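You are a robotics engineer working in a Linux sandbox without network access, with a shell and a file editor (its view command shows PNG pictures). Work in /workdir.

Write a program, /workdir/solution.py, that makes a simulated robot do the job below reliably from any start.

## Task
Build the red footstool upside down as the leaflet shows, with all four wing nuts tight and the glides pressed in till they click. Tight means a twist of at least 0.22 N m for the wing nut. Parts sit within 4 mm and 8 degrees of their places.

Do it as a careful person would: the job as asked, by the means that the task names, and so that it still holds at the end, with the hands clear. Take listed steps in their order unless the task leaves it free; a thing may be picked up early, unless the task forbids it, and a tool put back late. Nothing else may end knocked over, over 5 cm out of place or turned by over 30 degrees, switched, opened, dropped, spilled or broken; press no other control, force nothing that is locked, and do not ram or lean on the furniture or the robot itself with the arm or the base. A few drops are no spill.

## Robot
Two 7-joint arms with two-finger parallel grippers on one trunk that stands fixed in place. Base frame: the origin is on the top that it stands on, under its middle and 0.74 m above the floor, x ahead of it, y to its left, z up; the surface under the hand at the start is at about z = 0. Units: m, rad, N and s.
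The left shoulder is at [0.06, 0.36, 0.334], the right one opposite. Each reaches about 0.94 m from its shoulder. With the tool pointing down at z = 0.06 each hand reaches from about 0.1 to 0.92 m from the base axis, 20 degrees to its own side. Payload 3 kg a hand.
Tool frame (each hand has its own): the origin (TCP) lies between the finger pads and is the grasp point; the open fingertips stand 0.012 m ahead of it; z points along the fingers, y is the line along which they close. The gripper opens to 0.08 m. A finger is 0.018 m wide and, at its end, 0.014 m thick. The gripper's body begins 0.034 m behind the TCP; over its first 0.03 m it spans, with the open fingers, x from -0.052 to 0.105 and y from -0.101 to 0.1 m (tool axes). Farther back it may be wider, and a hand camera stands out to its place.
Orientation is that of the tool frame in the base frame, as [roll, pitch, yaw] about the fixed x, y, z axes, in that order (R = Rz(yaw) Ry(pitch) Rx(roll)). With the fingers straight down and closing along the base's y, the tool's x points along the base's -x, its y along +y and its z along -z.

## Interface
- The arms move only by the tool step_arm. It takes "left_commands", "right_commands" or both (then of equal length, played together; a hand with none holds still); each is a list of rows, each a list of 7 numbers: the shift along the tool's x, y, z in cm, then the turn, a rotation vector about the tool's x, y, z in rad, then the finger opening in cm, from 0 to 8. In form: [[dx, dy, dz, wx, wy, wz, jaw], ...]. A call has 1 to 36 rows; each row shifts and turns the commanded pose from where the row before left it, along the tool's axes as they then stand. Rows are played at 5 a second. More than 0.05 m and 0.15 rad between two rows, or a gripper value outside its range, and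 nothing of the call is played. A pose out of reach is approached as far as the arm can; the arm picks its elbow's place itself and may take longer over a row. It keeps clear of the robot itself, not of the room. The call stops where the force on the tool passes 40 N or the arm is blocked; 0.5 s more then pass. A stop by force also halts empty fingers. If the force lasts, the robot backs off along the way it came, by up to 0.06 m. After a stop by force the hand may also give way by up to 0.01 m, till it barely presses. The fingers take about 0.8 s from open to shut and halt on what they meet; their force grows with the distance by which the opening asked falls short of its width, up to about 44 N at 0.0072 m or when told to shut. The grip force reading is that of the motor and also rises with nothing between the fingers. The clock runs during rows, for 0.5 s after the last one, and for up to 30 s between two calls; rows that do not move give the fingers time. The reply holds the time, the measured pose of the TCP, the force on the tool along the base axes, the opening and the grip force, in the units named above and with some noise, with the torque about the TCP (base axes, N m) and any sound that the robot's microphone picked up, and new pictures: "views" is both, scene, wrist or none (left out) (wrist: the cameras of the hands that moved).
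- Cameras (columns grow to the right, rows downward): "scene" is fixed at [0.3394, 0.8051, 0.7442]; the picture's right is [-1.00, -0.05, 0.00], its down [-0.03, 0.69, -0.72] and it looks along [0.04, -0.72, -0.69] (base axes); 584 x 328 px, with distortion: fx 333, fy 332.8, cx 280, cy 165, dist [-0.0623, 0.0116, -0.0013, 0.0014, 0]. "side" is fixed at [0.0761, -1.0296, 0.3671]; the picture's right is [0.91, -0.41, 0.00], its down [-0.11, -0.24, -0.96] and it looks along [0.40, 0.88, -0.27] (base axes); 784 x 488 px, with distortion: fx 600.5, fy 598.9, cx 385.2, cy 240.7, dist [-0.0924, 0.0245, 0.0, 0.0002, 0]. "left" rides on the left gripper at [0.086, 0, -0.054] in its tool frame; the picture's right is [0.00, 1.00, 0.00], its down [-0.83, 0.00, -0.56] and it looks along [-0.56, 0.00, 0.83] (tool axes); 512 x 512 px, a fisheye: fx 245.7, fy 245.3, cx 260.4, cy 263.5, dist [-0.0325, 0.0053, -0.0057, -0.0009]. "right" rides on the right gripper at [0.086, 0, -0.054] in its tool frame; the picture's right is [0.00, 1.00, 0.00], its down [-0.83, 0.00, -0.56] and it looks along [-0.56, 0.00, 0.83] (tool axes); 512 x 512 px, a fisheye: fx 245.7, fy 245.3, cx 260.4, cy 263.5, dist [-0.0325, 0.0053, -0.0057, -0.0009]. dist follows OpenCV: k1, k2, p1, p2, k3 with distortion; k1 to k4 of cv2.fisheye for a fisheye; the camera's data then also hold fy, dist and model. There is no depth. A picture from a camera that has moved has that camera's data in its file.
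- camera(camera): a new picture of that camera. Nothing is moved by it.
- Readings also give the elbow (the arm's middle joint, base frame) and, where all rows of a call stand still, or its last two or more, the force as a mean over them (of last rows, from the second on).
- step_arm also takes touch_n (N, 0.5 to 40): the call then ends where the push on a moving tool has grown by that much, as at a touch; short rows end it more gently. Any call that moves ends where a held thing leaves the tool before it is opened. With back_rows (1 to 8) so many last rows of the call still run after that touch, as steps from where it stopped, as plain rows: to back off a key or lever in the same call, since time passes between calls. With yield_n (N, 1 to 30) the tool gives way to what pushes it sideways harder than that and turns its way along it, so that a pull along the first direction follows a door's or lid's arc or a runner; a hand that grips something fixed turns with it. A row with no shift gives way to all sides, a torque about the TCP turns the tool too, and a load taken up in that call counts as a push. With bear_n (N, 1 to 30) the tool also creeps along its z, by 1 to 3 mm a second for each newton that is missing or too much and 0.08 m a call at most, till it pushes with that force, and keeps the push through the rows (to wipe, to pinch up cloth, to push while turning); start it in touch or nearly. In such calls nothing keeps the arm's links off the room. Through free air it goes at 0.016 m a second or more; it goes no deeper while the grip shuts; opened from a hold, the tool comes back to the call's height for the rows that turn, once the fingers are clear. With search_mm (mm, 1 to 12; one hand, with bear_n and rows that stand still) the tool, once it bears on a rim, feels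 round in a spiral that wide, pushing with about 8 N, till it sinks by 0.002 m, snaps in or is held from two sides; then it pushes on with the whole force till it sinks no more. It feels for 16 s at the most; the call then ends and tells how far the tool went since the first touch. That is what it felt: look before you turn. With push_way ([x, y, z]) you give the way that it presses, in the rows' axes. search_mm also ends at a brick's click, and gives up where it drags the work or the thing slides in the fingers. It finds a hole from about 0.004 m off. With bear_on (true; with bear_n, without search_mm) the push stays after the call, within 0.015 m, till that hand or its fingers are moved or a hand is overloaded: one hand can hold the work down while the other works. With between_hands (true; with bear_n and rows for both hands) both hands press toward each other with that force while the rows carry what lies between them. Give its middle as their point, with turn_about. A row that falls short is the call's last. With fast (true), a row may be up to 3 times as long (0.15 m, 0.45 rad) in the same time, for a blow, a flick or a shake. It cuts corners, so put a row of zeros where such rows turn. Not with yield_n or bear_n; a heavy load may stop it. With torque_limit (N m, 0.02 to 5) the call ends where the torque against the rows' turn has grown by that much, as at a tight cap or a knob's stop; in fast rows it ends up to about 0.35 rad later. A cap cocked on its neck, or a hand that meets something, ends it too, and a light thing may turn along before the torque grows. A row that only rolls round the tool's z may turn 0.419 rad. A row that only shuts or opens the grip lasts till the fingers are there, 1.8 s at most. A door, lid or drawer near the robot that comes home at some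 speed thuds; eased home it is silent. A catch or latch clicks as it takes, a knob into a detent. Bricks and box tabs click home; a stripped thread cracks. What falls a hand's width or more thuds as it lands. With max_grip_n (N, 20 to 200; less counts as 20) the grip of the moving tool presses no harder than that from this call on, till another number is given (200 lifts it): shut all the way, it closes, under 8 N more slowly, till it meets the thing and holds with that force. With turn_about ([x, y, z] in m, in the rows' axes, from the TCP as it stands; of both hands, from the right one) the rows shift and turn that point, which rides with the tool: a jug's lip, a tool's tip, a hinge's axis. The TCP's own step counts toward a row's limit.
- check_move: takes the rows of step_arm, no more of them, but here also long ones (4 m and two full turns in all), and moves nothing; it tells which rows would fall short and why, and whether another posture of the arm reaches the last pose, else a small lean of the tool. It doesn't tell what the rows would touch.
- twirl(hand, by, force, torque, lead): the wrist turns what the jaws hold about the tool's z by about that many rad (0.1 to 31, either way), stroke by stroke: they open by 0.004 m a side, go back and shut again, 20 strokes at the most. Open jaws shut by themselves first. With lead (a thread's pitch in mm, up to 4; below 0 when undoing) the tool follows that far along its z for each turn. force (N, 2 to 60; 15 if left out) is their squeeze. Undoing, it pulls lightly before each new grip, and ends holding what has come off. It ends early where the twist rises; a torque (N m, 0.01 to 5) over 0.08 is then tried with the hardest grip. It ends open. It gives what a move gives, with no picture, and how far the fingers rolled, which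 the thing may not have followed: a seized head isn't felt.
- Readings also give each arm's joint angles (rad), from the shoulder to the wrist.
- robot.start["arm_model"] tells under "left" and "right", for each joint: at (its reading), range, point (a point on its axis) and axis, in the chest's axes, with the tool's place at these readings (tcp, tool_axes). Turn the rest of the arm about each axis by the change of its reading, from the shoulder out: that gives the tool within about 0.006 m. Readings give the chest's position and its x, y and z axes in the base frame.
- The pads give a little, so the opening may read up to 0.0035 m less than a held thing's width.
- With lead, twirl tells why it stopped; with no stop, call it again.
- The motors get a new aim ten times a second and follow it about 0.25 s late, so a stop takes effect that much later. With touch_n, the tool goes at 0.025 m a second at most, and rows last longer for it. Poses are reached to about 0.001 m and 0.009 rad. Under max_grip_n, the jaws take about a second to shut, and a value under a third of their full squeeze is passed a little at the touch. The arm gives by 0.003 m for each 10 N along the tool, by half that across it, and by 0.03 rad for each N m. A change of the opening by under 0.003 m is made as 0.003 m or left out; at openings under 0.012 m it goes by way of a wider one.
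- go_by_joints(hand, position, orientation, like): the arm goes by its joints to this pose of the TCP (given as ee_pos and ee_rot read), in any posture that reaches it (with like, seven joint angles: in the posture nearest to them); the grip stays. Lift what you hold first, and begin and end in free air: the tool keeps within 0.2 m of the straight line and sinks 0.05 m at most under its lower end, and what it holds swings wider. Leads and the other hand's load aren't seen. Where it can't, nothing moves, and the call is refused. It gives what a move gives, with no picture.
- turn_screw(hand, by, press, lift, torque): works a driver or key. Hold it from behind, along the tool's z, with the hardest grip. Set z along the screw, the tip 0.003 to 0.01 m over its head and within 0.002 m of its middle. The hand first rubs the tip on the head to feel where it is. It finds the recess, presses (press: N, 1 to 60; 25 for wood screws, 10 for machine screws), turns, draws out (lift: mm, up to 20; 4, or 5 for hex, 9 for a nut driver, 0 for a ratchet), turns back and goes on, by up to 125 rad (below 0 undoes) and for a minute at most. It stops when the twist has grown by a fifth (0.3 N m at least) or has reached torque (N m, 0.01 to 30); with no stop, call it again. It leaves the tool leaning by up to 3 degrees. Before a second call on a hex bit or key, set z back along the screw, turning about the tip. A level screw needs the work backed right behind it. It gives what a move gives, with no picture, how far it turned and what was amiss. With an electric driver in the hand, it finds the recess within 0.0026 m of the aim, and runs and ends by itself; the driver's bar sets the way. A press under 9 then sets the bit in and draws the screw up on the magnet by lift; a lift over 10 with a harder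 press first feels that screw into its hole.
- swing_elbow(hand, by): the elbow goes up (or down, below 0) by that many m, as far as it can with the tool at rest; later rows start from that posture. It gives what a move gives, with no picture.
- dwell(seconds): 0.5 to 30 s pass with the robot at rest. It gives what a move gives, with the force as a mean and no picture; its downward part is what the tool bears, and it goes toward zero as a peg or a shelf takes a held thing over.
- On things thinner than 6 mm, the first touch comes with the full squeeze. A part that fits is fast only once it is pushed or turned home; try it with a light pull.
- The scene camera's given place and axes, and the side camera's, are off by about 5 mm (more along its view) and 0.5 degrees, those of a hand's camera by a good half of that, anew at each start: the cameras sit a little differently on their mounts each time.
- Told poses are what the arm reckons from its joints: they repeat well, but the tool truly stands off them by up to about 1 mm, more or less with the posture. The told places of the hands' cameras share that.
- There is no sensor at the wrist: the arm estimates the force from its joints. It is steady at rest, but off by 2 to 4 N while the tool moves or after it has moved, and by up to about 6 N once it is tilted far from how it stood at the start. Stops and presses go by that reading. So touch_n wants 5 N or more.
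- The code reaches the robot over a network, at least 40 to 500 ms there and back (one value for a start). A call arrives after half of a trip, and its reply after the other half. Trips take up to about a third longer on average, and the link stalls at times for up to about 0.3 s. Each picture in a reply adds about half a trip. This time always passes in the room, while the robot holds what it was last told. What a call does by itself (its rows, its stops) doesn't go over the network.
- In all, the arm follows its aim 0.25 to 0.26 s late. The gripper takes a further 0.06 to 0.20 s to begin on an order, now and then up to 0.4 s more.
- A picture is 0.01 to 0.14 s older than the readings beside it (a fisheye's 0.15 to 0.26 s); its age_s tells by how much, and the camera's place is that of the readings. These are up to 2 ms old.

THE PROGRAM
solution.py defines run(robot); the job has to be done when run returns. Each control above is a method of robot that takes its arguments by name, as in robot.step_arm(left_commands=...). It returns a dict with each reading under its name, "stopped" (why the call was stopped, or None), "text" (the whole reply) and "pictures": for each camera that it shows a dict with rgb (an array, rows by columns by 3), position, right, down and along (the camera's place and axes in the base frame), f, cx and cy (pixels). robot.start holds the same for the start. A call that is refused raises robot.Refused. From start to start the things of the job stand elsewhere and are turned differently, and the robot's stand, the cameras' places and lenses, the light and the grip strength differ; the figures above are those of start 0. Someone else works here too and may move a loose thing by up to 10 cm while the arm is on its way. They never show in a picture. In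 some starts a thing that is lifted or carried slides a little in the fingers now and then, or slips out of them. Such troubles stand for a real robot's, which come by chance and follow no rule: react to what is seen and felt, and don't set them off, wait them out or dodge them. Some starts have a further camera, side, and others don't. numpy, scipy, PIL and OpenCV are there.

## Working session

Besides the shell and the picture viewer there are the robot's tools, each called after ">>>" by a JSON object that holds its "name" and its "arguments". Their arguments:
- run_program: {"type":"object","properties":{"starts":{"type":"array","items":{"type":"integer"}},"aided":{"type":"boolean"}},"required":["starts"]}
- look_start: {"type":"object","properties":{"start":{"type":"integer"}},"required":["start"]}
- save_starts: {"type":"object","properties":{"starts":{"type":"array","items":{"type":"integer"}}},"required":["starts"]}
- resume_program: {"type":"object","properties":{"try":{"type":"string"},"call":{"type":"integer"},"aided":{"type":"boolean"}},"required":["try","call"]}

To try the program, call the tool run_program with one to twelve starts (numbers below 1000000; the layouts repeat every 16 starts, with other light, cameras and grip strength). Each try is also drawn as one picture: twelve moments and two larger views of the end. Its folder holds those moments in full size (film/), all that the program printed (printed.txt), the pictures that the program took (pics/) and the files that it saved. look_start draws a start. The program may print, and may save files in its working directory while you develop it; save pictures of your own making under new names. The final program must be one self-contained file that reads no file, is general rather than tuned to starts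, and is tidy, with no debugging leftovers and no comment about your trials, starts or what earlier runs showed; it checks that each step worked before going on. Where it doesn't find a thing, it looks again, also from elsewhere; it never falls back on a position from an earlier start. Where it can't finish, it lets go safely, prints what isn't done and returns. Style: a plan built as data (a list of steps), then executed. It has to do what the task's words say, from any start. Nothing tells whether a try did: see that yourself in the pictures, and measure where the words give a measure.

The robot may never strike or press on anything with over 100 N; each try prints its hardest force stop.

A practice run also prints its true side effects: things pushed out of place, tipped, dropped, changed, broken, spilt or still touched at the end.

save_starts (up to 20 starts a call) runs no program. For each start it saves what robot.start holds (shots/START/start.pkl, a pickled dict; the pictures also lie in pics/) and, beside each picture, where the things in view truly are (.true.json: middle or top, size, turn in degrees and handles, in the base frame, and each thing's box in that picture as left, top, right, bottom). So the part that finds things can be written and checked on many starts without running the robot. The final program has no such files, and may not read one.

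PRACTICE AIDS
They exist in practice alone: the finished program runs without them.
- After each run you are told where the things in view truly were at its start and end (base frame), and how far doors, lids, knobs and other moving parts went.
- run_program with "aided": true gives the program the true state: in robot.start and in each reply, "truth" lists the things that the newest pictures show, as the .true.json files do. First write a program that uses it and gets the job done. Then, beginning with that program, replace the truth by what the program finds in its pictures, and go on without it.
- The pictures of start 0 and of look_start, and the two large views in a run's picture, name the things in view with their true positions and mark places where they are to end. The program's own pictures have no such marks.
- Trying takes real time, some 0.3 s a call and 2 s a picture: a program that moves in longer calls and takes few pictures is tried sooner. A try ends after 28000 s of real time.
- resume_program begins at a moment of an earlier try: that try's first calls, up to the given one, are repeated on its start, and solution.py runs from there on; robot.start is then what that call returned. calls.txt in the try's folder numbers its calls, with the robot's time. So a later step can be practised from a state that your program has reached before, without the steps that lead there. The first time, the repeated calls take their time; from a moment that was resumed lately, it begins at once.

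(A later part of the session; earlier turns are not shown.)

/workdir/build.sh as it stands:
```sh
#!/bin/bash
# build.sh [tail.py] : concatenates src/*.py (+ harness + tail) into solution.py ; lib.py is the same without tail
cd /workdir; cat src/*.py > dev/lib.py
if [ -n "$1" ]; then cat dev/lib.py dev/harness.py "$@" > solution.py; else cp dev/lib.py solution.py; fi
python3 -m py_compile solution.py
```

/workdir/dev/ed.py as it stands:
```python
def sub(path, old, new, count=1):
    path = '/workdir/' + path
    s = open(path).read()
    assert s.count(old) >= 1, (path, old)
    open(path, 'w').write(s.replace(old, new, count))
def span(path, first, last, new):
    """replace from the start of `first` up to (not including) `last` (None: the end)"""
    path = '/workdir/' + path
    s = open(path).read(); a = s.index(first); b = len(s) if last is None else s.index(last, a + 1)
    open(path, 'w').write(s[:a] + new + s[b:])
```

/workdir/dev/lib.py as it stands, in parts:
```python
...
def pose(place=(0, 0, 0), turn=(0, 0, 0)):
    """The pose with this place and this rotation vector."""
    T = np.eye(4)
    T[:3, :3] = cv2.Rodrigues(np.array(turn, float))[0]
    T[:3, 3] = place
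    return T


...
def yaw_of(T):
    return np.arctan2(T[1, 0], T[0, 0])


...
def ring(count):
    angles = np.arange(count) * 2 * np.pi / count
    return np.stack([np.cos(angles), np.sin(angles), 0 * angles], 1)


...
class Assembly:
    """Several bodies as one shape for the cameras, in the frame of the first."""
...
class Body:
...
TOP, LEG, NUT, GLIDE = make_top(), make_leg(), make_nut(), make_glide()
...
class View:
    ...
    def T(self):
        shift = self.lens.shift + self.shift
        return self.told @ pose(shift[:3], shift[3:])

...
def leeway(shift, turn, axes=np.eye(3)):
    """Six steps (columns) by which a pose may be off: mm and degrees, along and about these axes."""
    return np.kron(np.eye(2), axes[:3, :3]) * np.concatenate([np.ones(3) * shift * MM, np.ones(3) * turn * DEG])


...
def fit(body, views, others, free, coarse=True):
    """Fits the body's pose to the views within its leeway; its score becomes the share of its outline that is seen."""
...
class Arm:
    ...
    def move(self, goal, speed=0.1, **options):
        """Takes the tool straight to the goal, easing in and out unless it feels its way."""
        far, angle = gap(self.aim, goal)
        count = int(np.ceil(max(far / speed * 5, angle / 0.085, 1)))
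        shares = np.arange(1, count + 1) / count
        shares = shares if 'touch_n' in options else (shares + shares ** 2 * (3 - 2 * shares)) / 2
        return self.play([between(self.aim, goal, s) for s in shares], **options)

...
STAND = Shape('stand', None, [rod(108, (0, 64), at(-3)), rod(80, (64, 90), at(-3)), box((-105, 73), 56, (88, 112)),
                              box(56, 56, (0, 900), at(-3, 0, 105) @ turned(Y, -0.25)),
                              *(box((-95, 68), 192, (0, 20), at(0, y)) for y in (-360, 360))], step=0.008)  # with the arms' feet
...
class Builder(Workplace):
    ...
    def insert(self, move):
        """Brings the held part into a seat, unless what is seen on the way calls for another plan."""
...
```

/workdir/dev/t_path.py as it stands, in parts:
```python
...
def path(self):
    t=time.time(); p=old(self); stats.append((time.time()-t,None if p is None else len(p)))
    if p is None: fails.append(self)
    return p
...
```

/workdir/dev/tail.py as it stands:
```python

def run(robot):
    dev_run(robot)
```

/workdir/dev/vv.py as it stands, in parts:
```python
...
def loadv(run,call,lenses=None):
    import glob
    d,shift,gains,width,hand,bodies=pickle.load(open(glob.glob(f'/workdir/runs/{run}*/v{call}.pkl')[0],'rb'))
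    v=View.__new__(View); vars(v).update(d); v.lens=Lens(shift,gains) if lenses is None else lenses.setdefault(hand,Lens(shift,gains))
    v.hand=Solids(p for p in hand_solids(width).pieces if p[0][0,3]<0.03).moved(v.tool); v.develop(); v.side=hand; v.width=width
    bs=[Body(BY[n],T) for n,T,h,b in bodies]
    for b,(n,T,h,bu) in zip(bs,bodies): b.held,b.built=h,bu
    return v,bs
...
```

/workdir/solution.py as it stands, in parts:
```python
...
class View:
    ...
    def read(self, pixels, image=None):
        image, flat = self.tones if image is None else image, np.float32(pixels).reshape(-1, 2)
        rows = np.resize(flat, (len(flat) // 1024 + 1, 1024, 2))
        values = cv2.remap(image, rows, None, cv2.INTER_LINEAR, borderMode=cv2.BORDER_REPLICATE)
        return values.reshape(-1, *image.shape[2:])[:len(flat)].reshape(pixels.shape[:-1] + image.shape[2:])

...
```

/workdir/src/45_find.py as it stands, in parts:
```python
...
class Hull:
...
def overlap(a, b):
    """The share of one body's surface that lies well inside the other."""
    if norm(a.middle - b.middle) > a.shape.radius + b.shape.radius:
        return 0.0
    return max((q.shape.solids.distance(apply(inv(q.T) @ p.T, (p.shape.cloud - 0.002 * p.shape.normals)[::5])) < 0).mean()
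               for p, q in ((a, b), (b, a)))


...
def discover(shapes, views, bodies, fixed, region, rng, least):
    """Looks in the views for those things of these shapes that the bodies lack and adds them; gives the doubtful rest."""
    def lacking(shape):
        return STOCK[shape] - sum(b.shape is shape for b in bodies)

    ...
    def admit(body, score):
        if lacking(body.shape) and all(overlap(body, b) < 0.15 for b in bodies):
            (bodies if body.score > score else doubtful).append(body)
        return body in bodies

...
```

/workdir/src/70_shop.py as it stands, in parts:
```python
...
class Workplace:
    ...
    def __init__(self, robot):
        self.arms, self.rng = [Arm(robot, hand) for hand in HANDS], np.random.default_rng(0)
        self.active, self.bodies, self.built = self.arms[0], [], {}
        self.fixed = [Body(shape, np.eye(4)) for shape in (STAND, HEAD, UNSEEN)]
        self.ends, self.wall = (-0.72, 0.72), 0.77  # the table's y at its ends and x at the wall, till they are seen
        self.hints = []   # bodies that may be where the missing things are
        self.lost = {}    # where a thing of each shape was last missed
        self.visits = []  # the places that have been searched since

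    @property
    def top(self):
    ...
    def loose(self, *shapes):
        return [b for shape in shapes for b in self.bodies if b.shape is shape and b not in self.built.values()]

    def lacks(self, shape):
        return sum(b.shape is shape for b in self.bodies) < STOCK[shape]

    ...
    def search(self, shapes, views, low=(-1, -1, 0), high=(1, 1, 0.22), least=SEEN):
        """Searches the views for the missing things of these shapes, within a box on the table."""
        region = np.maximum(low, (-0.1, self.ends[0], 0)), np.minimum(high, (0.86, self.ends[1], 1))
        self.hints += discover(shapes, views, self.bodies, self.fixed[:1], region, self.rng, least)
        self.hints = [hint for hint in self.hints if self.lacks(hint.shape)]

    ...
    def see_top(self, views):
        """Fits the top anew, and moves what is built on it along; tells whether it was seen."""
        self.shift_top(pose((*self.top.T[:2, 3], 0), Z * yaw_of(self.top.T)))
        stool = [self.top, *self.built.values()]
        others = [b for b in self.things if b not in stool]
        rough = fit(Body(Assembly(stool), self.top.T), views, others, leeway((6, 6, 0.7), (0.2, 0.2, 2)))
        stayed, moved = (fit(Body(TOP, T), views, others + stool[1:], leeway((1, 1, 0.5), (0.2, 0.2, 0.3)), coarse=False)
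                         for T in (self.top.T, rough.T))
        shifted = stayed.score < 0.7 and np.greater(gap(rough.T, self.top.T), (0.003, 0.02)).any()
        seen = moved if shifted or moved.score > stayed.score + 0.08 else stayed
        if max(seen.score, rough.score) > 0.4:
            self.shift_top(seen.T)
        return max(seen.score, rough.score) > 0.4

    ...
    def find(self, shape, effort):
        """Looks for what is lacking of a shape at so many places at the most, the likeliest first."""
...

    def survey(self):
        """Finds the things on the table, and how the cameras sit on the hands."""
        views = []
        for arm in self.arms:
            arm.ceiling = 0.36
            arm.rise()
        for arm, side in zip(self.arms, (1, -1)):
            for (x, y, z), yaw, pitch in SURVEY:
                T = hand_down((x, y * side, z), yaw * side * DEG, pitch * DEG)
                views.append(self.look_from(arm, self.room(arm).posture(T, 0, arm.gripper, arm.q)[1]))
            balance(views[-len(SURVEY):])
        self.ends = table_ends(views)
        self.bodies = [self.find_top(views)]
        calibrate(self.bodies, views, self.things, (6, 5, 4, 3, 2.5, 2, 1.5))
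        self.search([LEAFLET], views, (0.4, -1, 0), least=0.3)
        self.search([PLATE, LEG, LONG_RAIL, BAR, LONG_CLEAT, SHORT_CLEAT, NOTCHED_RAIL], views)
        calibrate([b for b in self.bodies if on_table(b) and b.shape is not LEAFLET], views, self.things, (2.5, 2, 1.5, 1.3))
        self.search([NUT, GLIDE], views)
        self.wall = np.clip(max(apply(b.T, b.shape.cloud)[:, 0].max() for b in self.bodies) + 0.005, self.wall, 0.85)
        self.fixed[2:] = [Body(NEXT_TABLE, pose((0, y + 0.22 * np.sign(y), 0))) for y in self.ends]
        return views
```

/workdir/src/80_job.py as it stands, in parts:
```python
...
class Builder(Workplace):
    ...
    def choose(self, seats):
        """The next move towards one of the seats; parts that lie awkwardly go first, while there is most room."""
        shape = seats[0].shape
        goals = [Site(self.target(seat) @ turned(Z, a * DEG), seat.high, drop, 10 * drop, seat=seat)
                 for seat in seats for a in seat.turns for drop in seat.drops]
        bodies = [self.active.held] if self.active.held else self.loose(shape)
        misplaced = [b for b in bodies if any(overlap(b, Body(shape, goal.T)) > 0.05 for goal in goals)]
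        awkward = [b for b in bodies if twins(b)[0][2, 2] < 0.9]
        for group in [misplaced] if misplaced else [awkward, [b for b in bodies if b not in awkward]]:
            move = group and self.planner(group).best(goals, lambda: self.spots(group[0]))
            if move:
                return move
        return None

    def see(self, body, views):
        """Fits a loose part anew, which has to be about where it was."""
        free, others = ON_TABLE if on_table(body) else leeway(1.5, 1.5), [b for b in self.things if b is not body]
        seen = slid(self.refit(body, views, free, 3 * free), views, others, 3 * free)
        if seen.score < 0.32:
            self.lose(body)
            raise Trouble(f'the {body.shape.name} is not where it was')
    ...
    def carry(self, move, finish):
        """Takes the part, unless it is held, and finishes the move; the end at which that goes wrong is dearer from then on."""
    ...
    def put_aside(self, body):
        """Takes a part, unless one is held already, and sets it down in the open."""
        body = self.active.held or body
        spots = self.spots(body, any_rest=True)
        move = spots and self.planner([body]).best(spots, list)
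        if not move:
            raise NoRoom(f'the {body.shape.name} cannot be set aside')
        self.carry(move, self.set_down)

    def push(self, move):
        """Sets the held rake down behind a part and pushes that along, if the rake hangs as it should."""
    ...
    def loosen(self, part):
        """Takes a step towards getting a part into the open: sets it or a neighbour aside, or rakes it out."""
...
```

```bash
cd /workdir; cat src/40_view.py | sed -n 95,279p
```

```text
        return cv2.erode(np.float32(depth).reshape(size, size), np.ones((3, 3), np.uint8))

    def shows(self, points, bodies=(), grow=0.0):
        """Which points are in the picture, and hidden neither by the robot nor by these bodies."""
        seen, eye = norm(self.project(points) - np.array(self.rgb.shape[1::-1]) / 2) < RIM, self.T[:3, 3]
        if not seen.any():
            return seen
        way, depth = unit(points - eye), norm(points - eye)

        def meet(spheres):
            to = spheres[:, :3] - eye
            along = way @ to.T
            return (norm(to) ** 2 - along ** 2 < spheres[:, 3] ** 2) & (along > -spheres[:, 3]), along - depth[:, None]

        hit, beyond = meet(self.balls)
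        seen &= ~(hit & (beyond < 0)).any(1)
        seen[seen] = ~self.hand.hides(points[seen], eye, 0.001)
        spheres = np.array([(*b.middle, b.shape.radius + grow) for b in bodies]).reshape(-1, 4)
        hit, beyond = meet(spheres)
        hit &= beyond < spheres[:, 3]
        for k in np.flatnonzero(hit[seen].any(0)):
            test, into = seen & hit[:, k], inv(bodies[k].T)
            seen[test] = ~bodies[k].shape.solids.hides(apply(into, points[test]), apply(into, eye), grow)
        return seen


# ---------------------------------------------------------------- fitting models to the edges in pictures

class Trace:
    """The edges that a body should show in a view, and how strong the picture's edges are across each."""
    STEP = 0.5

    def __init__(self, body, view, others, reach):
        self.body, self.view, shape, eye = body, view, body.shape, apply(inv(body.T), view.T[:3, 3])
        point, way, out, rim, colour = shape.lines(eye)
        across = unit(np.cross(way, eye - point))
        across *= np.where((across * out).sum(1) < 0, -1, 1)[:, None]
        keep = (norm(np.cross(way, unit(eye - point))) > 0.3) & ~shape.solids.hides(point + across * 3e-4 * rim[:, None], eye, -4e-4)
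        keep[keep] = view.shows(apply(body.T, point[keep]), [b for b in others if b is not body], 5e-4)
        self.local, self.rim, colour = point[keep], rim[keep], colour[keep]
        self.points, way, across = apply(body.T, self.local), way[keep] @ body.T[:3, :3].T, across[keep] @ body.T[:3, :3].T
        self.pixels, ahead, aside = view.project(self.points + np.stack([0 * way, way, across]) * 1e-4)
        along = unit(ahead - self.pixels)
        self.normals = along[:, ::-1] * (1, -1)
        scale = ((aside - self.pixels) * self.normals).sum(1) / 1e-4
        self.normals *= np.sign(scale)[:, None]
        self.pull = across * np.abs(scale)[:, None]  # px across the edge for each metre that the point moves
        self.offsets = np.arange(-reach, reach + 0.1, self.STEP)
        wide = np.arange(-reach - 2, reach + 2.1, self.STEP)
        tones = view.read(self.pixels[:, None, None] + wide[:, None, None] * self.normals[:, None, None]
                          + np.array([-1, 0, 1])[:, None] * along[:, None, None]).mean(2)
        self.inside, self.outside = tones[:, :-8], tones[:, 8:]
        level = tones[:, :, 0].mean(1, keepdims=True) + 0.25
        self.strength = norm(tones[:, 5:-3] - tones[:, 3:-5]) / level
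        for name in set(colour) - {'any'}:
            inside, outside = self.inside[colour == name], self.outside[colour == name]
            if name == 'dark':
                proper = ramp((outside[..., 0] + 0.05) / (inside[..., 0] + 0.05), 1.0, 1.15)
            else:
                inside, outside = (likeness(shape.colour if name == 'own' else name, t) for t in (inside, outside))
                proper = inside * (1 - 0.6 * outside * (name != 'pale'))
            self.strength[colour == name] *= 0.15 + 0.85 * proper
        self.firm = np.where(colour == 'any', 0.5, 1.0)

    def __len__(self):
        return len(self.points)

    def by_body(self):
        """How the edges move across themselves as the body shifts and turns about its middle, in base axes."""
        return np.hstack([self.pull, np.cross(self.points - self.body.middle, self.pull)])

    def by_camera(self):
        T = self.view.T
        return -np.hstack([self.pull @ T[:3, :3], np.cross(self.points - T[:3, 3], self.pull) @ T[:3, :3]])

    def peaks(self, width):
        """The likeliest edge near each sample: how far off it is, and how clear from 0 to 1."""
        s, rows = self.strength, np.arange(len(self))
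        crest = (s[:, 1:-1] >= s[:, :-2]) & (s[:, 1:-1] > s[:, 2:])
        k = (crest * s[:, 1:-1] * np.exp(-0.5 * (self.offsets[1:-1] / width) ** 2)).argmax(1)
        a, b, c = (s[rows, k + i] for i in range(3))
        found = self.offsets[k + 1] + self.STEP * (0.5 * (a - c) / np.minimum(a - 2 * b + c, -1e-6)).clip(-1, 1)
        return found, crest[rows, k] * ramp(b, 0.03, 0.2)


def nudge(body, step):
    middle = body.middle
    body.T = pose(middle + step[:3], step[3:]) @ pose(-middle) @ body.T


def strayed(body, home):
    """The step that has led from the pose home to the body's."""
    return np.concatenate([body.middle - apply(home, body.shape.middle), rotvec(body.T @ inv(home))])


def leeway(shift, turn, axes=np.eye(3)):
    """Six steps (columns) by which a pose may be off: mm and degrees, along and about these axes."""
    return np.kron(np.eye(2), axes[:3, :3]) * np.concatenate([np.ones(3) * shift * MM, np.ones(3) * turn * DEG])


def seek(body, views, others, free):
    """Moves the body to where its edges match best within about twice its leeway."""
    traces = [t for t in (Trace(body, v, others, 0) for v in views) if len(t)]
    if not traces:
        return
    reach = int(np.clip(2.2 * np.percentile(np.concatenate([norm(t.by_body() @ free) for t in traces]), 90), 3, 40))
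    traces = [Trace(body, t.view, others, reach) for t in traces]
    moves = np.concatenate([t.by_body() @ free for t in traces]) / Trace.STEP
    strength = np.tanh(np.concatenate([t.strength for t in traces]) / 0.25)
    pick = np.random.default_rng(0).permutation(len(moves))[:300]
    moves, strength, rng = np.float32(moves[pick]), strength[pick], np.random.default_rng(1)
    trials, starts = np.vstack([np.zeros(6), rng.normal(size=(1500, 6))]), np.arange(len(pick)) * strength.shape[1]
    for spread in (0.4, 0.2, 0.1, 0.05, 0):
        blurred = ndimage.gaussian_filter1d(strength, max(1.0, spread * reach * 0.6), axis=1)
        blurred[:, [0, -1]] = blurred.mean()
        index = (np.float32(trials) @ moves.T + reach / Trace.STEP + 0.5).clip(0, strength.shape[1] - 1).astype(np.int32)
        worth = blurred.ravel()[index + starts].mean(1) * (1 - 0.006 * (trials ** 2).sum(1))
        best = trials[np.argsort(-worth)[:25]]
        trials = np.vstack([best, np.repeat(best, 24, 0) + rng.normal(size=(600, 6)) * spread])
    nudge(body, free @ best[0])


def equations(trace, width):
    """Offsets of the picture's edges from the model's, and the weights that they deserve."""
    found, clear = trace.peaks(width)
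    return found, clear * trace.firm / (1 + (found / (0.4 * width)) ** 2) ** 2


def fit(body, views, others, free, coarse=True):
    """Fits the body's pose to the views within its leeway; its score becomes the share of its outline that is seen."""
    home = body.T
    if coarse:
        seek(body, views, others, free)
    for width in (2.5, 1.8, 1.3, 1.3):
        traces = [t for t in (Trace(body, v, others, 4) for v in views) if len(t)]
        if not traces:
            body.score = 0.0
            return body
        views, J = [t.view for t in traces], np.concatenate([t.by_body() for t in traces]) @ free
        found, weight = np.hstack([equations(t, width) for t in traces])
        nudge(body, free @ np.linalg.solve(J.T * weight @ J + np.eye(6), J.T * weight @ found
                                           - np.linalg.solve(free, strayed(body, home))))
    found, clear = np.hstack([t.peaks(1.3) for t in traces])
    worth = np.concatenate([t.firm ** 2 for t in traces])[:, None] \
        * (unit(np.concatenate([t.pull for t in traces])) @ body.T[:3, :3]) ** 2
    met, due = np.sqrt(clear) * ramp(np.abs(found), 1.5, 0.7) @ worth, worth.sum(0)
    overall = met.sum() / (due.sum() + 3)
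    body.score = float(overall + ((met + 2 * overall) / (due + 2)).min()) / 2
    return body


def calibrate(bodies, views, others, widths=(4, 3, 2.5, 2, 1.5, 1.3, 1.3)):
    """Fits bodies that rest on the table and the places of the cameras together."""
    lenses, homes = list({id(v.lens): v.lens for v in views}.values()), [b.T for b in bodies]
    owners = bodies + lenses + views
    column = {id(owner): 6 * k + np.arange(6) for k, owner in enumerate(owners)}
    spread = np.concatenate([np.diag(leeway((5, 5, 0.1), (0.05, 0.05, 5)))] * len(bodies)
                            + [np.diag(leeway(4, 0.3))] * len(lenses) + [np.diag(leeway(0.1, 0.02))] * len(views))
    for width in widths:
        state = np.concatenate([strayed(b, home) for b, home in zip(bodies, homes)] + [o.shift for o in lenses + views])
        H, g = np.diag(spread ** -2), -state / spread ** 2
        for body, view in itertools.product(bodies, views):
            trace = Trace(body, view, others, int(2 * width) + 1)
            if len(trace):
                found, weight = equations(trace, width)
                J = np.hstack([trace.by_body(), trace.by_camera(), trace.by_camera()])
                k = np.concatenate([column[id(owner)] for owner in (body, view.lens, view)])
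                H[np.ix_(k, k)] += J.T * weight @ J
                g[k] += J.T * weight @ found
        steps = np.linalg.solve(H, g).reshape(-1, 6)
        for body, step in zip(bodies, steps):
            nudge(body, step)
        for owner, step in zip(lenses + views, steps[len(bodies):]):
            owner.shift = owner.shift + step


def balance(views):
    """Takes the colour cast out of one camera's views: the table is grey."""
    table = np.stack(np.meshgrid(np.arange(0.08, 0.56, 0.02), np.arange(-0.44, 0.45, 0.02), [0]), -1).reshape(-1, 3)
    colours = np.concatenate([v.read(v.project(table[v.shows(table)]), v.rgb) for v in views]) + 1.0
    casts = np.log(colours / colours.mean(1, keepdims=True))
    usual = norm(casts - np.median(casts, 0)) < 0.08
    views[0].lens.gains = np.float32(np.exp(-np.median(casts[usual], 0)))
    for view in views:
        view.develop()
```

```bash
cd /workdir; cat src/50_arm.py; cat dev/vv.py | head -50
```

```text
# ---------------------------------------------------------------- moving an arm

SPARE, LET_GO = 0.016, 0.008  # how much wider than a part the fingers are when they take it and when they leave it


class Trouble(Exception):
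    """Something did not go as planned; the message tells what."""


class NoRoom(Trouble):
    """What was asked for is not possible as things stand; nothing has been moved."""


class Arm:
    """One arm: its readings, what it holds, and its basic moves."""

    def __init__(self, robot, hand):
        self.robot, self.hand, self.chain, self.lens = robot, hand, Chain(robot.start, hand), Lens()
        self.opening, self.held, self.in_hand = 0.08, None, np.eye(4)
        self.barred = []     # postures that it could not get to
        self.trail = []      # postures that it has gone through
        self.clicks = 0      # how many it has heard
        self.note(robot.start)
        self.aim = self.T    # the commanded pose
        self.ceiling = 0.0   # the height from which the tool last came straight down

    def note(self, reply):
        self.q, self.T = np.array(reply[self.hand + '_joint angles']), pose(reply[self.hand + '_ee_pos'])
        self.T[:3, :3] = Rotation.from_euler('xyz', reply[self.hand + '_ee_rot']).as_matrix()
        self.width, self.force = reply[self.hand + '_gripper_width'], np.array(reply[self.hand + '_contact_force'])
        self.clicks += bool(re.search('heard.*(snap|click)', reply.get('text', '')))
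        if self.held:
            self.held.T = self.T @ self.in_hand
        return reply

    @property
    def gripper(self):
        return hand_solids(max(self.width, self.opening))

    @property
    def load(self):
        return self.held and self.held.shape.solids.moved(self.in_hand)

    @property
    def solids(self):
        return self.gripper + self.load if self.held else self.gripper

    @property
    def empty(self):
        return self.width < 0.0015

    def check_hold(self):
        if self.held and self.empty:
            raise Trouble(f'the {self.held.shape.name} slipped out of the fingers')

    def play(self, poses, **options):
        """Takes the tool through these poses, a row or more for each; the last reply tells what stopped it."""
        poses = [between(A, B, share) for A, B in zip([self.aim] + poses, poses)
                 for share in np.linspace(0, 1, int(max(np.divide(gap(A, B), (0.045, 0.14)))) + 2)[1:]]
        for k in range(0, len(poses), 36):
            line = [self.aim] + poses[k:k + 36]
            rows = [[*(step[:3, 3] * 100).tolist(), *rotvec(step).tolist(), self.opening * 100]
                    for step in inv(np.array(line[:-1])) @ line[1:]]
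            wanted = {'views': options.get('views', 'none') if k + 36 >= len(poses) else 'none'}
            reply = self.note(self.robot.step_arm(**{self.hand + '_commands': rows, **options, **wanted}))
            self.aim = line[-1]
            if reply['stopped']:
                self.aim = min((between(A, B, s) for A, B in zip(line, line[1:]) for s in np.linspace(0, 1, 11)),
                               key=lambda T: np.dot(gap(T, self.T), (1, 0.05)))
                break
        if np.greater(gap(self.aim, self.T), (0.003, 0.03)).any():
            self.aim = self.T
        self.check_hold()
        return reply

    def move(self, goal, speed=0.1, **options):
        """Takes the tool straight to the goal, easing in and out unless it feels its way."""
        far, angle = gap(self.aim, goal)
        count = int(np.ceil(max(far / speed * 5, angle / 0.085, 1)))
        shares = np.arange(1, count + 1) / count
        shares = shares if 'touch_n' in options else (shares + shares ** 2 * (3 - 2 * shares)) / 2
        return self.play([between(self.aim, goal, s) for s in shares], **options)

    def reach(self, goal, speed=0.1, **options):
        """A move through free air, which has to arrive."""
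        reply = self.move(goal, speed, **options)
        if not reply['stopped'] and np.greater(gap(self.T, goal), (0.0012, 0.01)).any():
            self.aim = self.T
            reply = self.move(goal, speed, **options)
        if reply['stopped'] or np.greater(gap(self.T, goal), (0.004, 0.03)).any():
            raise Trouble(f"the {self.hand} hand {'met something' if reply['stopped'] else 'fell short'}")

    def feel(self, goal):
        """A move close to things, which has to arrive without a touch; a tilted hand reckons the force less well."""
        self.reach(goal, 0.025, touch_n=17 + 7 * float(goal[2, 2]))

    def rise(self):
        if self.ceiling > self.aim[2, 3] + 0.002:
            self.reach(raised(self.aim, self.ceiling - self.aim[2, 3]), 0.08)

    def fingers(self, opening, force=200):
        if opening != self.opening:
            self.opening = min(float(opening), 0.08)
            self.play([self.aim], max_grip_n=force)

    def let_go(self):
        self.held = None
        self.fingers(self.width + LET_GO + 0.001)

    def swing(self, q, room):
        """Goes by the joints to a posture, or by rows where the robot won't; tells whether the arm is in that posture."""
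        way = np.linspace(self.q, q, int(np.abs(q - self.q).max() / 0.05) + 2)
        *poses, T = self.chain.frames(way[1:])[:, 7]
        self.trail.append(self.q)
        try:
            reply = self.note(self.robot.go_by_joints(hand=self.hand, position=T[:3, 3].tolist(), orientation=euler(T).tolist(),
                                                      like=q.tolist()))
        except self.robot.Refused:
            followed, miss = self.chain.follow(self.q, poses + [T])
            if miss > 0.001 or self.chain.slack(followed).min() < 0.03 or room.around_arm(followed, self.gripper, self.load).min() < -0.002:
                self.barred.append(way[len(way) // 2])
                return False
            reply = self.play(poses + [T])
        arrived = not reply['stopped'] and gap(self.T, T)[0] < 0.01
        self.aim, self.ceiling = T if arrived else self.T, self.T[2, 3]
        self.check_hold()
        if not arrived:
            self.barred.append(q)
            raise Trouble(f'the {self.hand} arm was stopped on its way')
        return self.chain.apart(self.q, q) < 0.03
import sys; sys.path.insert(0,'/workdir/dev')
from dv import *
BY={s.name:s for s in vars(lib).values() if isinstance(s,Shape)}
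def loadv(run,call,lenses=None):
    import glob
    d,shift,gains,width,hand,bodies=pickle.load(open(glob.glob(f'/workdir/runs/{run}*/v{call}.pkl')[0],'rb'))
    v=View.__new__(View); vars(v).update(d); v.lens=Lens(shift,gains) if lenses is None else lenses.setdefault(hand,Lens(shift,gains))
    v.hand=Solids(p for p in hand_solids(width).pieces if p[0][0,3]<0.03).moved(v.tool); v.develop(); v.side=hand; v.width=width
    bs=[Body(BY[n],T) for n,T,h,b in bodies]
    for b,(n,T,h,bu) in zip(bs,bodies): b.held,b.built=h,bu
    return v,bs
if __name__=='__main__':
    # vv.py run zoom overlay(0/1) calls...   (call or call:x:y:size crop)
    run,zoom,ov=sys.argv[1],float(sys.argv[2]),int(sys.argv[3]); ims=[]
    for c in sys.argv[4:]:
        c=c.split(':'); v,bs=loadv(run,c[0]); z=zoom if len(c)==1 else zoom*512/int(c[3])
        im=draw(v,bs if ov else [],zoom=z)
        if len(c)>1: x,y,s=(int(float(k)*z) for k in c[1:]); im=im[max(0,y-s//2):y+s//2,max(0,x-s//2):x+s//2]
        cv2.putText(im,c[0],(3,14),0,0.5,(255,255,0)); ims.append(im)
    mont(ims,'/workdir/pics/tmp.png',min(len(ims),3 if len(ims)!=4 else 2))
```

```bash
cd /workdir; cat > /tmp/t1.py <<'EOF'
import sys,time; sys.path.insert(0,'/workdir/dev')
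from vv import *
def test(run,calls):
    L={}; vs=[loadv(run,c,L) for c in calls]; views=[v for v,_ in vs]; bs=vs[0][1]
    top=[b for b in bs if b.shape is TOP][0]
    stool=[top]+[b for b in bs if b.built]
    others=[b for b in bs if b not in stool]+[Body(STAND,np.eye(4))]
    A=Assembly(stool); t=time.time()
    r=fit(Body(A,top.T),views,others,leeway((6,6,0.7),(0.2,0.2,2)))
    s=fit(Body(TOP,top.T),views,others+stool[1:],leeway((1,1,0.5),(0.2,0.2,0.3)),coarse=False)
    f=lambda b:f'{b.score:.2f}@({b.T[0,3]*1e3:.0f},{b.T[1,3]*1e3:.0f},{np.degrees(yaw_of(b.T)):.0f})'
    t1=time.time()-t
    tr=[fit(Body(A,pose(w*0.018)@top.T),views,others,leeway((8,8,0.7),(0.2,0.2,4))) for w in ring(6)]
    print(run,calls,'stay',f(s),'rough',f(r),'|',' '.join(f(b) for b in sorted(tr,key=lambda b:-b.score)[:4]),f'{t1:.1f}s {time.time()-t:.1f}s')
for c in ([1203],[1205],[1203,1205],[1208],[1210,1212,1214],[1217,1220,1223]): test('043_start140',c)
EOF
OMP_NUM_THREADS=1 python3 /tmp/t1.py; grep -c "top False" runs/04[0-3]*/log.txt | grep -v ":0"
```

```text
043_start140 [1203] stay 0.07@(302,77,-83) rough 0.11@(294,70,-83) | 0.57@(279,69,-89) 0.51@(279,69,-89) 0.16@(281,67,-89) 0.09@(299,69,-89) 0.4s 2.7s
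043_start140 [1205] stay 0.04@(302,77,-83) rough 0.21@(283,67,-87) | 0.58@(280,68,-89) 0.56@(279,68,-89) 0.46@(280,68,-89) 0.28@(280,67,-89) 0.4s 2.7s
043_start140 [1203, 1205] stay 0.05@(302,77,-83) rough 0.13@(285,66,-85) | 0.56@(279,68,-89) 0.52@(279,68,-89) 0.35@(280,68,-89) 0.22@(279,66,-89) 0.7s 4.9s
043_start140 [1208] stay 0.04@(302,77,-83) rough 0.18@(285,67,-86) | 0.62@(279,68,-89) 0.61@(280,68,-89) 0.31@(280,68,-89) 0.25@(279,65,-89) 0.4s 2.7s
043_start140 [1210, 1212, 1214] stay 0.04@(302,77,-83) rough 0.29@(282,68,-87) | 0.58@(279,68,-89) 0.57@(280,68,-89) 0.49@(280,68,-89) 0.25@(280,66,-89) 1.9s 9.2s
043_start140 [1217, 1220, 1223] stay 0.03@(302,77,-83) rough 0.15@(285,67,-85) | 0.57@(280,68,-89) 0.52@(280,68,-89) 0.38@(280,68,-89) 0.36@(280,68,-89) 1.1s 8.2s
runs/043_start140/log.txt:5
```

```bash
cd /workdir; cp -r src src_old_044; cat > /tmp/e.py <<'EOF'
from ed import *
sub('src/70_shop.py', """        rough = fit(Body(Assembly(stool), self.top.T), views, others, leeway((6, 6, 0.7), (0.2, 0.2, 2)))
""", """        whole = Assembly(stool)
        rough = fit(Body(whole, self.top.T), views, others, leeway((6, 6, 0.7), (0.2, 0.2, 2)))
        for shift in np.concatenate([ring(6) * 0.018, ring(12) * 0.036]):  # it may have been dragged
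            if rough.score < 0.4:
                dragged = fit(Body(whole, pose(shift) @ self.top.T), views, others, leeway((8, 8, 0.7), (0.2, 0.2, 4)))
                rough = dragged if dragged.score > 0.47 else rough
""")
sub('src/45_find.py', """        if lacking(body.shape) and all(overlap(body, b) < 0.15 for b in bodies):
""", """        if lacking(body.shape) and all(overlap(body, b) < (0.3 if b in fixed else 0.15) for b in bodies + fixed):
""")
sub('src/70_shop.py', """        self.visits = []  # the places that have been searched since
""", """        self.visits = []  # the places that have been searched since
        self.decoys = []  # bodies that a search has to pass over
""")
sub('src/70_shop.py', """        self.hints += discover(shapes, views, self.bodies, self.fixed[:1], region, self.rng, least)
""", """        self.hints += discover(shapes, views, self.bodies, self.fixed[:1] + self.decoys, region, self.rng, least)
""")
sub('src/70_shop.py', """    def survey(self):
""", """    def replace(self, part):
        \"\"\"Searches for the true part, of which this one may be a mere likeness; tells whether there is one.\"\"\"
        self.bodies.remove(part)
        self.decoys = [part]
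        try:
            self.find(part.shape, 5)
            return not self.lacks(part.shape)
        finally:
            self.bodies += self.decoys * self.lacks(part.shape)
            self.decoys = []

    def survey(self):
""")
sub('src/80_job.py', """            if not move:
                self.loosen(self.active.held or self.loose(shape)[attempt % len(self.loose(shape))])
            else:
                self.carry(move, self.insert if move.goal.site.seat else self.set_down)
""", """            if move:
                self.carry(move, self.insert if move.goal.site.seat else self.set_down)
                continue
            part = self.active.held or self.loose(shape)[attempt % len(self.loose(shape))]
            try:
                self.loosen(part)
            except NoRoom:
                if self.active.held or not self.replace(part):
                    raise
""")
EOF
cd dev; PYTHONPATH=.:$PYTHONPATH python3 /tmp/e.py; cd ..; grep -n "class Body" -A22 src/20_shapes.py | head -60; cat dev/all_detect.sh
```

```text
214:class Body:
215-    shape: Shape
216-    T: np.ndarray
217-    score: float = 0.0
218-
219-    @property
220-    def middle(self):
221-        return apply(self.T, self.shape.middle)
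222-
223-
224-def hand_solids(opening, shut=None):
225-    """The gripper with its camera, in the tool frame; with shut, also what the fingers sweep as they close that far."""
226-    inner, outer = (opening if shut is None else shut) / MM / 2, opening / MM / 2
227-    camera = at(91, 0, -63) @ turned(Y, -34 * DEG)
228-    pieces = [box(47, 206, (-108, -34)), box(64, 120, (-108, -62)), box((-53, -20), 30, (-78, -41)),
229-              box(28, 28, 25, camera), box(60, 12, 10, at(55, 0, -82) @ turned(Y, -22 * DEG)), rod(90, (-160, -104))]
230-    for s in (-1, 1):
231-        pieces += [box(18, (s * inner, s * (outer + 14.5)), (-2, 12)),
232-                   box(20, (s * inner, s * (outer + 20)), (-15, -2)),
233-                   box(22, (s * inner, s * (outer + 27)), (-36, -15))]
234-    return Solids(pieces)
cd /workdir; ./build.sh; export OMP_NUM_THREADS=1 OPENBLAS_NUM_THREADS=1; (python3 dev/t_detect.py 0 1 2 3 5 6 7 8 > /tmp/o1 2>&1 &  python3 dev/t_detect.py 9 10 11 12 13 14 15 17 4 > /tmp/o2 2>&1; wait); cat /tmp/o1 /tmp/o2 | sed 's/array//g'
```

```bash
cd /workdir; cat dev/t_detect.py | head -40; bash dev/all_detect.sh | cut -c1-200 | tail -40
```

```text
import sys; sys.path.insert(0,'/workdir/dev')
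from dv import *
class FakeRobot:
    def __init__(s,n): s.start=pickle.load(open(f'/workdir/shots/{n%16}/start.pkl','rb'))
def detect(n):
    views,lenses=survey(n); shop=Workplace(FakeRobot(n)); it=iter(views)
    shop.look_from=lambda arm,q: next(it); lib.balance=lambda v: None; Arm.rise=lambda s: None
    t=time.process_time(); shop.survey()
    return views,shop,time.process_time()-t
def report(n,bodies):
    out=[]; used=set()
    for t in truth(n):
        c=[b for b in bodies if b.shape is SH[t['name']] and norm(b.middle-t['centre'])<0.008]
        if not c: out.append(f"MISSING {t['name']} {t['centre']} {t['tilt']}"); continue
        b=c[0]; used.add(b); per={LEG:360,GLIDE:1e-6}.get(b.shape,180)*DEG
        e=wrap(yaw_of(b.T)-t['yaw']*DEG,per)/DEG; tilt=np.arccos(b.T[2,2].clip(-1,1))/DEG
        if (abs(e)>4 and t['tilt']==0) or abs(tilt-t['tilt'])>3: out.append(f"YAW {t['name']} {t['centre']} {e:.0f} tilt {tilt:.0f}/{t['tilt']}")
    for s,k in STOCK.items():
        have=[b for b in bodies if b.shape is s]
        if len(have)<k: out.append(f'lack {s.name} {k-len(have)}')
        out+=[f'FALSE {s.name} {b.middle} {b.score:.2f}' for b in have if b not in used and s not in (NUT,GLIDE,LEAFLET,PLATE,BAR)]
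    return out
if __name__=='__main__':
  for n in map(int,sys.argv[1:]):
    views,shop,ts=detect(n); bodies=shop.bodies
    print(n,f'{ts:.0f}s min',min((round(b.score,2),b.shape.name) for b in bodies),report(n,bodies),'glides',[f'{b.score:.2f}'+(f'/{np.arccos(b.T[2,2].clip(-1,1))/DEG:.0f}' if b.T[2,2]<.999 else '') for b in bodies if b.shape is GLIDE],'hints',[(h.shape.name,h.middle.round(2).tolist(),round(h.score,2)) for h in sorted(shop.hints,key=lambda h:-h.score)[:2]],flush=True)
    pickle.dump([(b.shape.name,b.T,b.score) for b in bodies],open(f'/workdir/data/found{n}.pkl','wb'))
0 29s min (0.43, 'top') [] glides ['0.75', '0.75', '0.73', '0.70'] hints []
1 33s min (0.43, 'top') ['lack glide 1'] glides ['0.71', '0.70', '0.68'] hints [('glide', [0.18, -0.82, 0.03], 0.42), ('glide', [0.09, 0.47, 0.16], 0.3)]
2 16s min (0.38, 'top') [] glides ['0.77', '0.68', '0.67/180', '0.60'] hints []
3 28s min (0.43, 'top') [] glides ['0.70', '0.66', '0.66', '0.73/180'] hints []
5 26s min (0.36, 'top') [] glides ['0.75', '0.72', '0.71', '0.68'] hints []
6 28s min (0.62, 'top') [] glides ['0.71', '0.70', '0.69', '0.74/180'] hints []
7 22s min (0.51, 'top') [] glides ['0.75', '0.73', '0.73', '0.66'] hints []
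8 23s min (0.54, 'leg') ['YAW turned leg [0.389, 0.318, 0.096] -16 tilt 0/0', 'YAW turned leg [0.547, 0.437, 0.089] 89 tilt 0/0'] glides ['0.78', '0.76', '0.74', '0.72'] hints []
9 31s min (0.43, 'top') [] glides ['0.78', '0.75', '0.73', '0.70'] hints []
10 21s min (0.41, 'top') [] glides ['0.73', '0.69', '0.68', '0.67'] hints []
11 16s min (0.57, 'top') [] glides ['0.72', '0.72', '0.70', '0.69'] hints []
12 23s min (0.58, 'top') [] glides ['0.74', '0.73', '0.69', '0.67'] hints []
13 16s min (0.6, 'wing nut') ['YAW wing nut [0.024, 0.143, 0.01] 7 tilt 0/0'] glides ['0.70', '0.67', '0.65', '0.64'] hints []
14 14s min (0.45, 'top') [] glides ['0.75', '0.72', '0.72', '0.72'] hints []
15 24s min (0.53, 'glide') [] glides ['0.69', '0.68', '0.60', '0.53/90'] hints []
17 24s min (0.47, 'top') ['YAW wing nut [0.526, 0.322, 0.01] 4 tilt 0/0'] glides ['0.75', '0.70', '0.68', '0.66'] hints []
4 19s min (0.53, 'top') [] glides ['0.74', '0.72', '0.70', '0.68'] hints []
```

```bash
cd /workdir; ./build.sh dev/tail.py; python3 -c "import ast;ast.parse(open('solution.py').read())"
```

```text
(no output)
```

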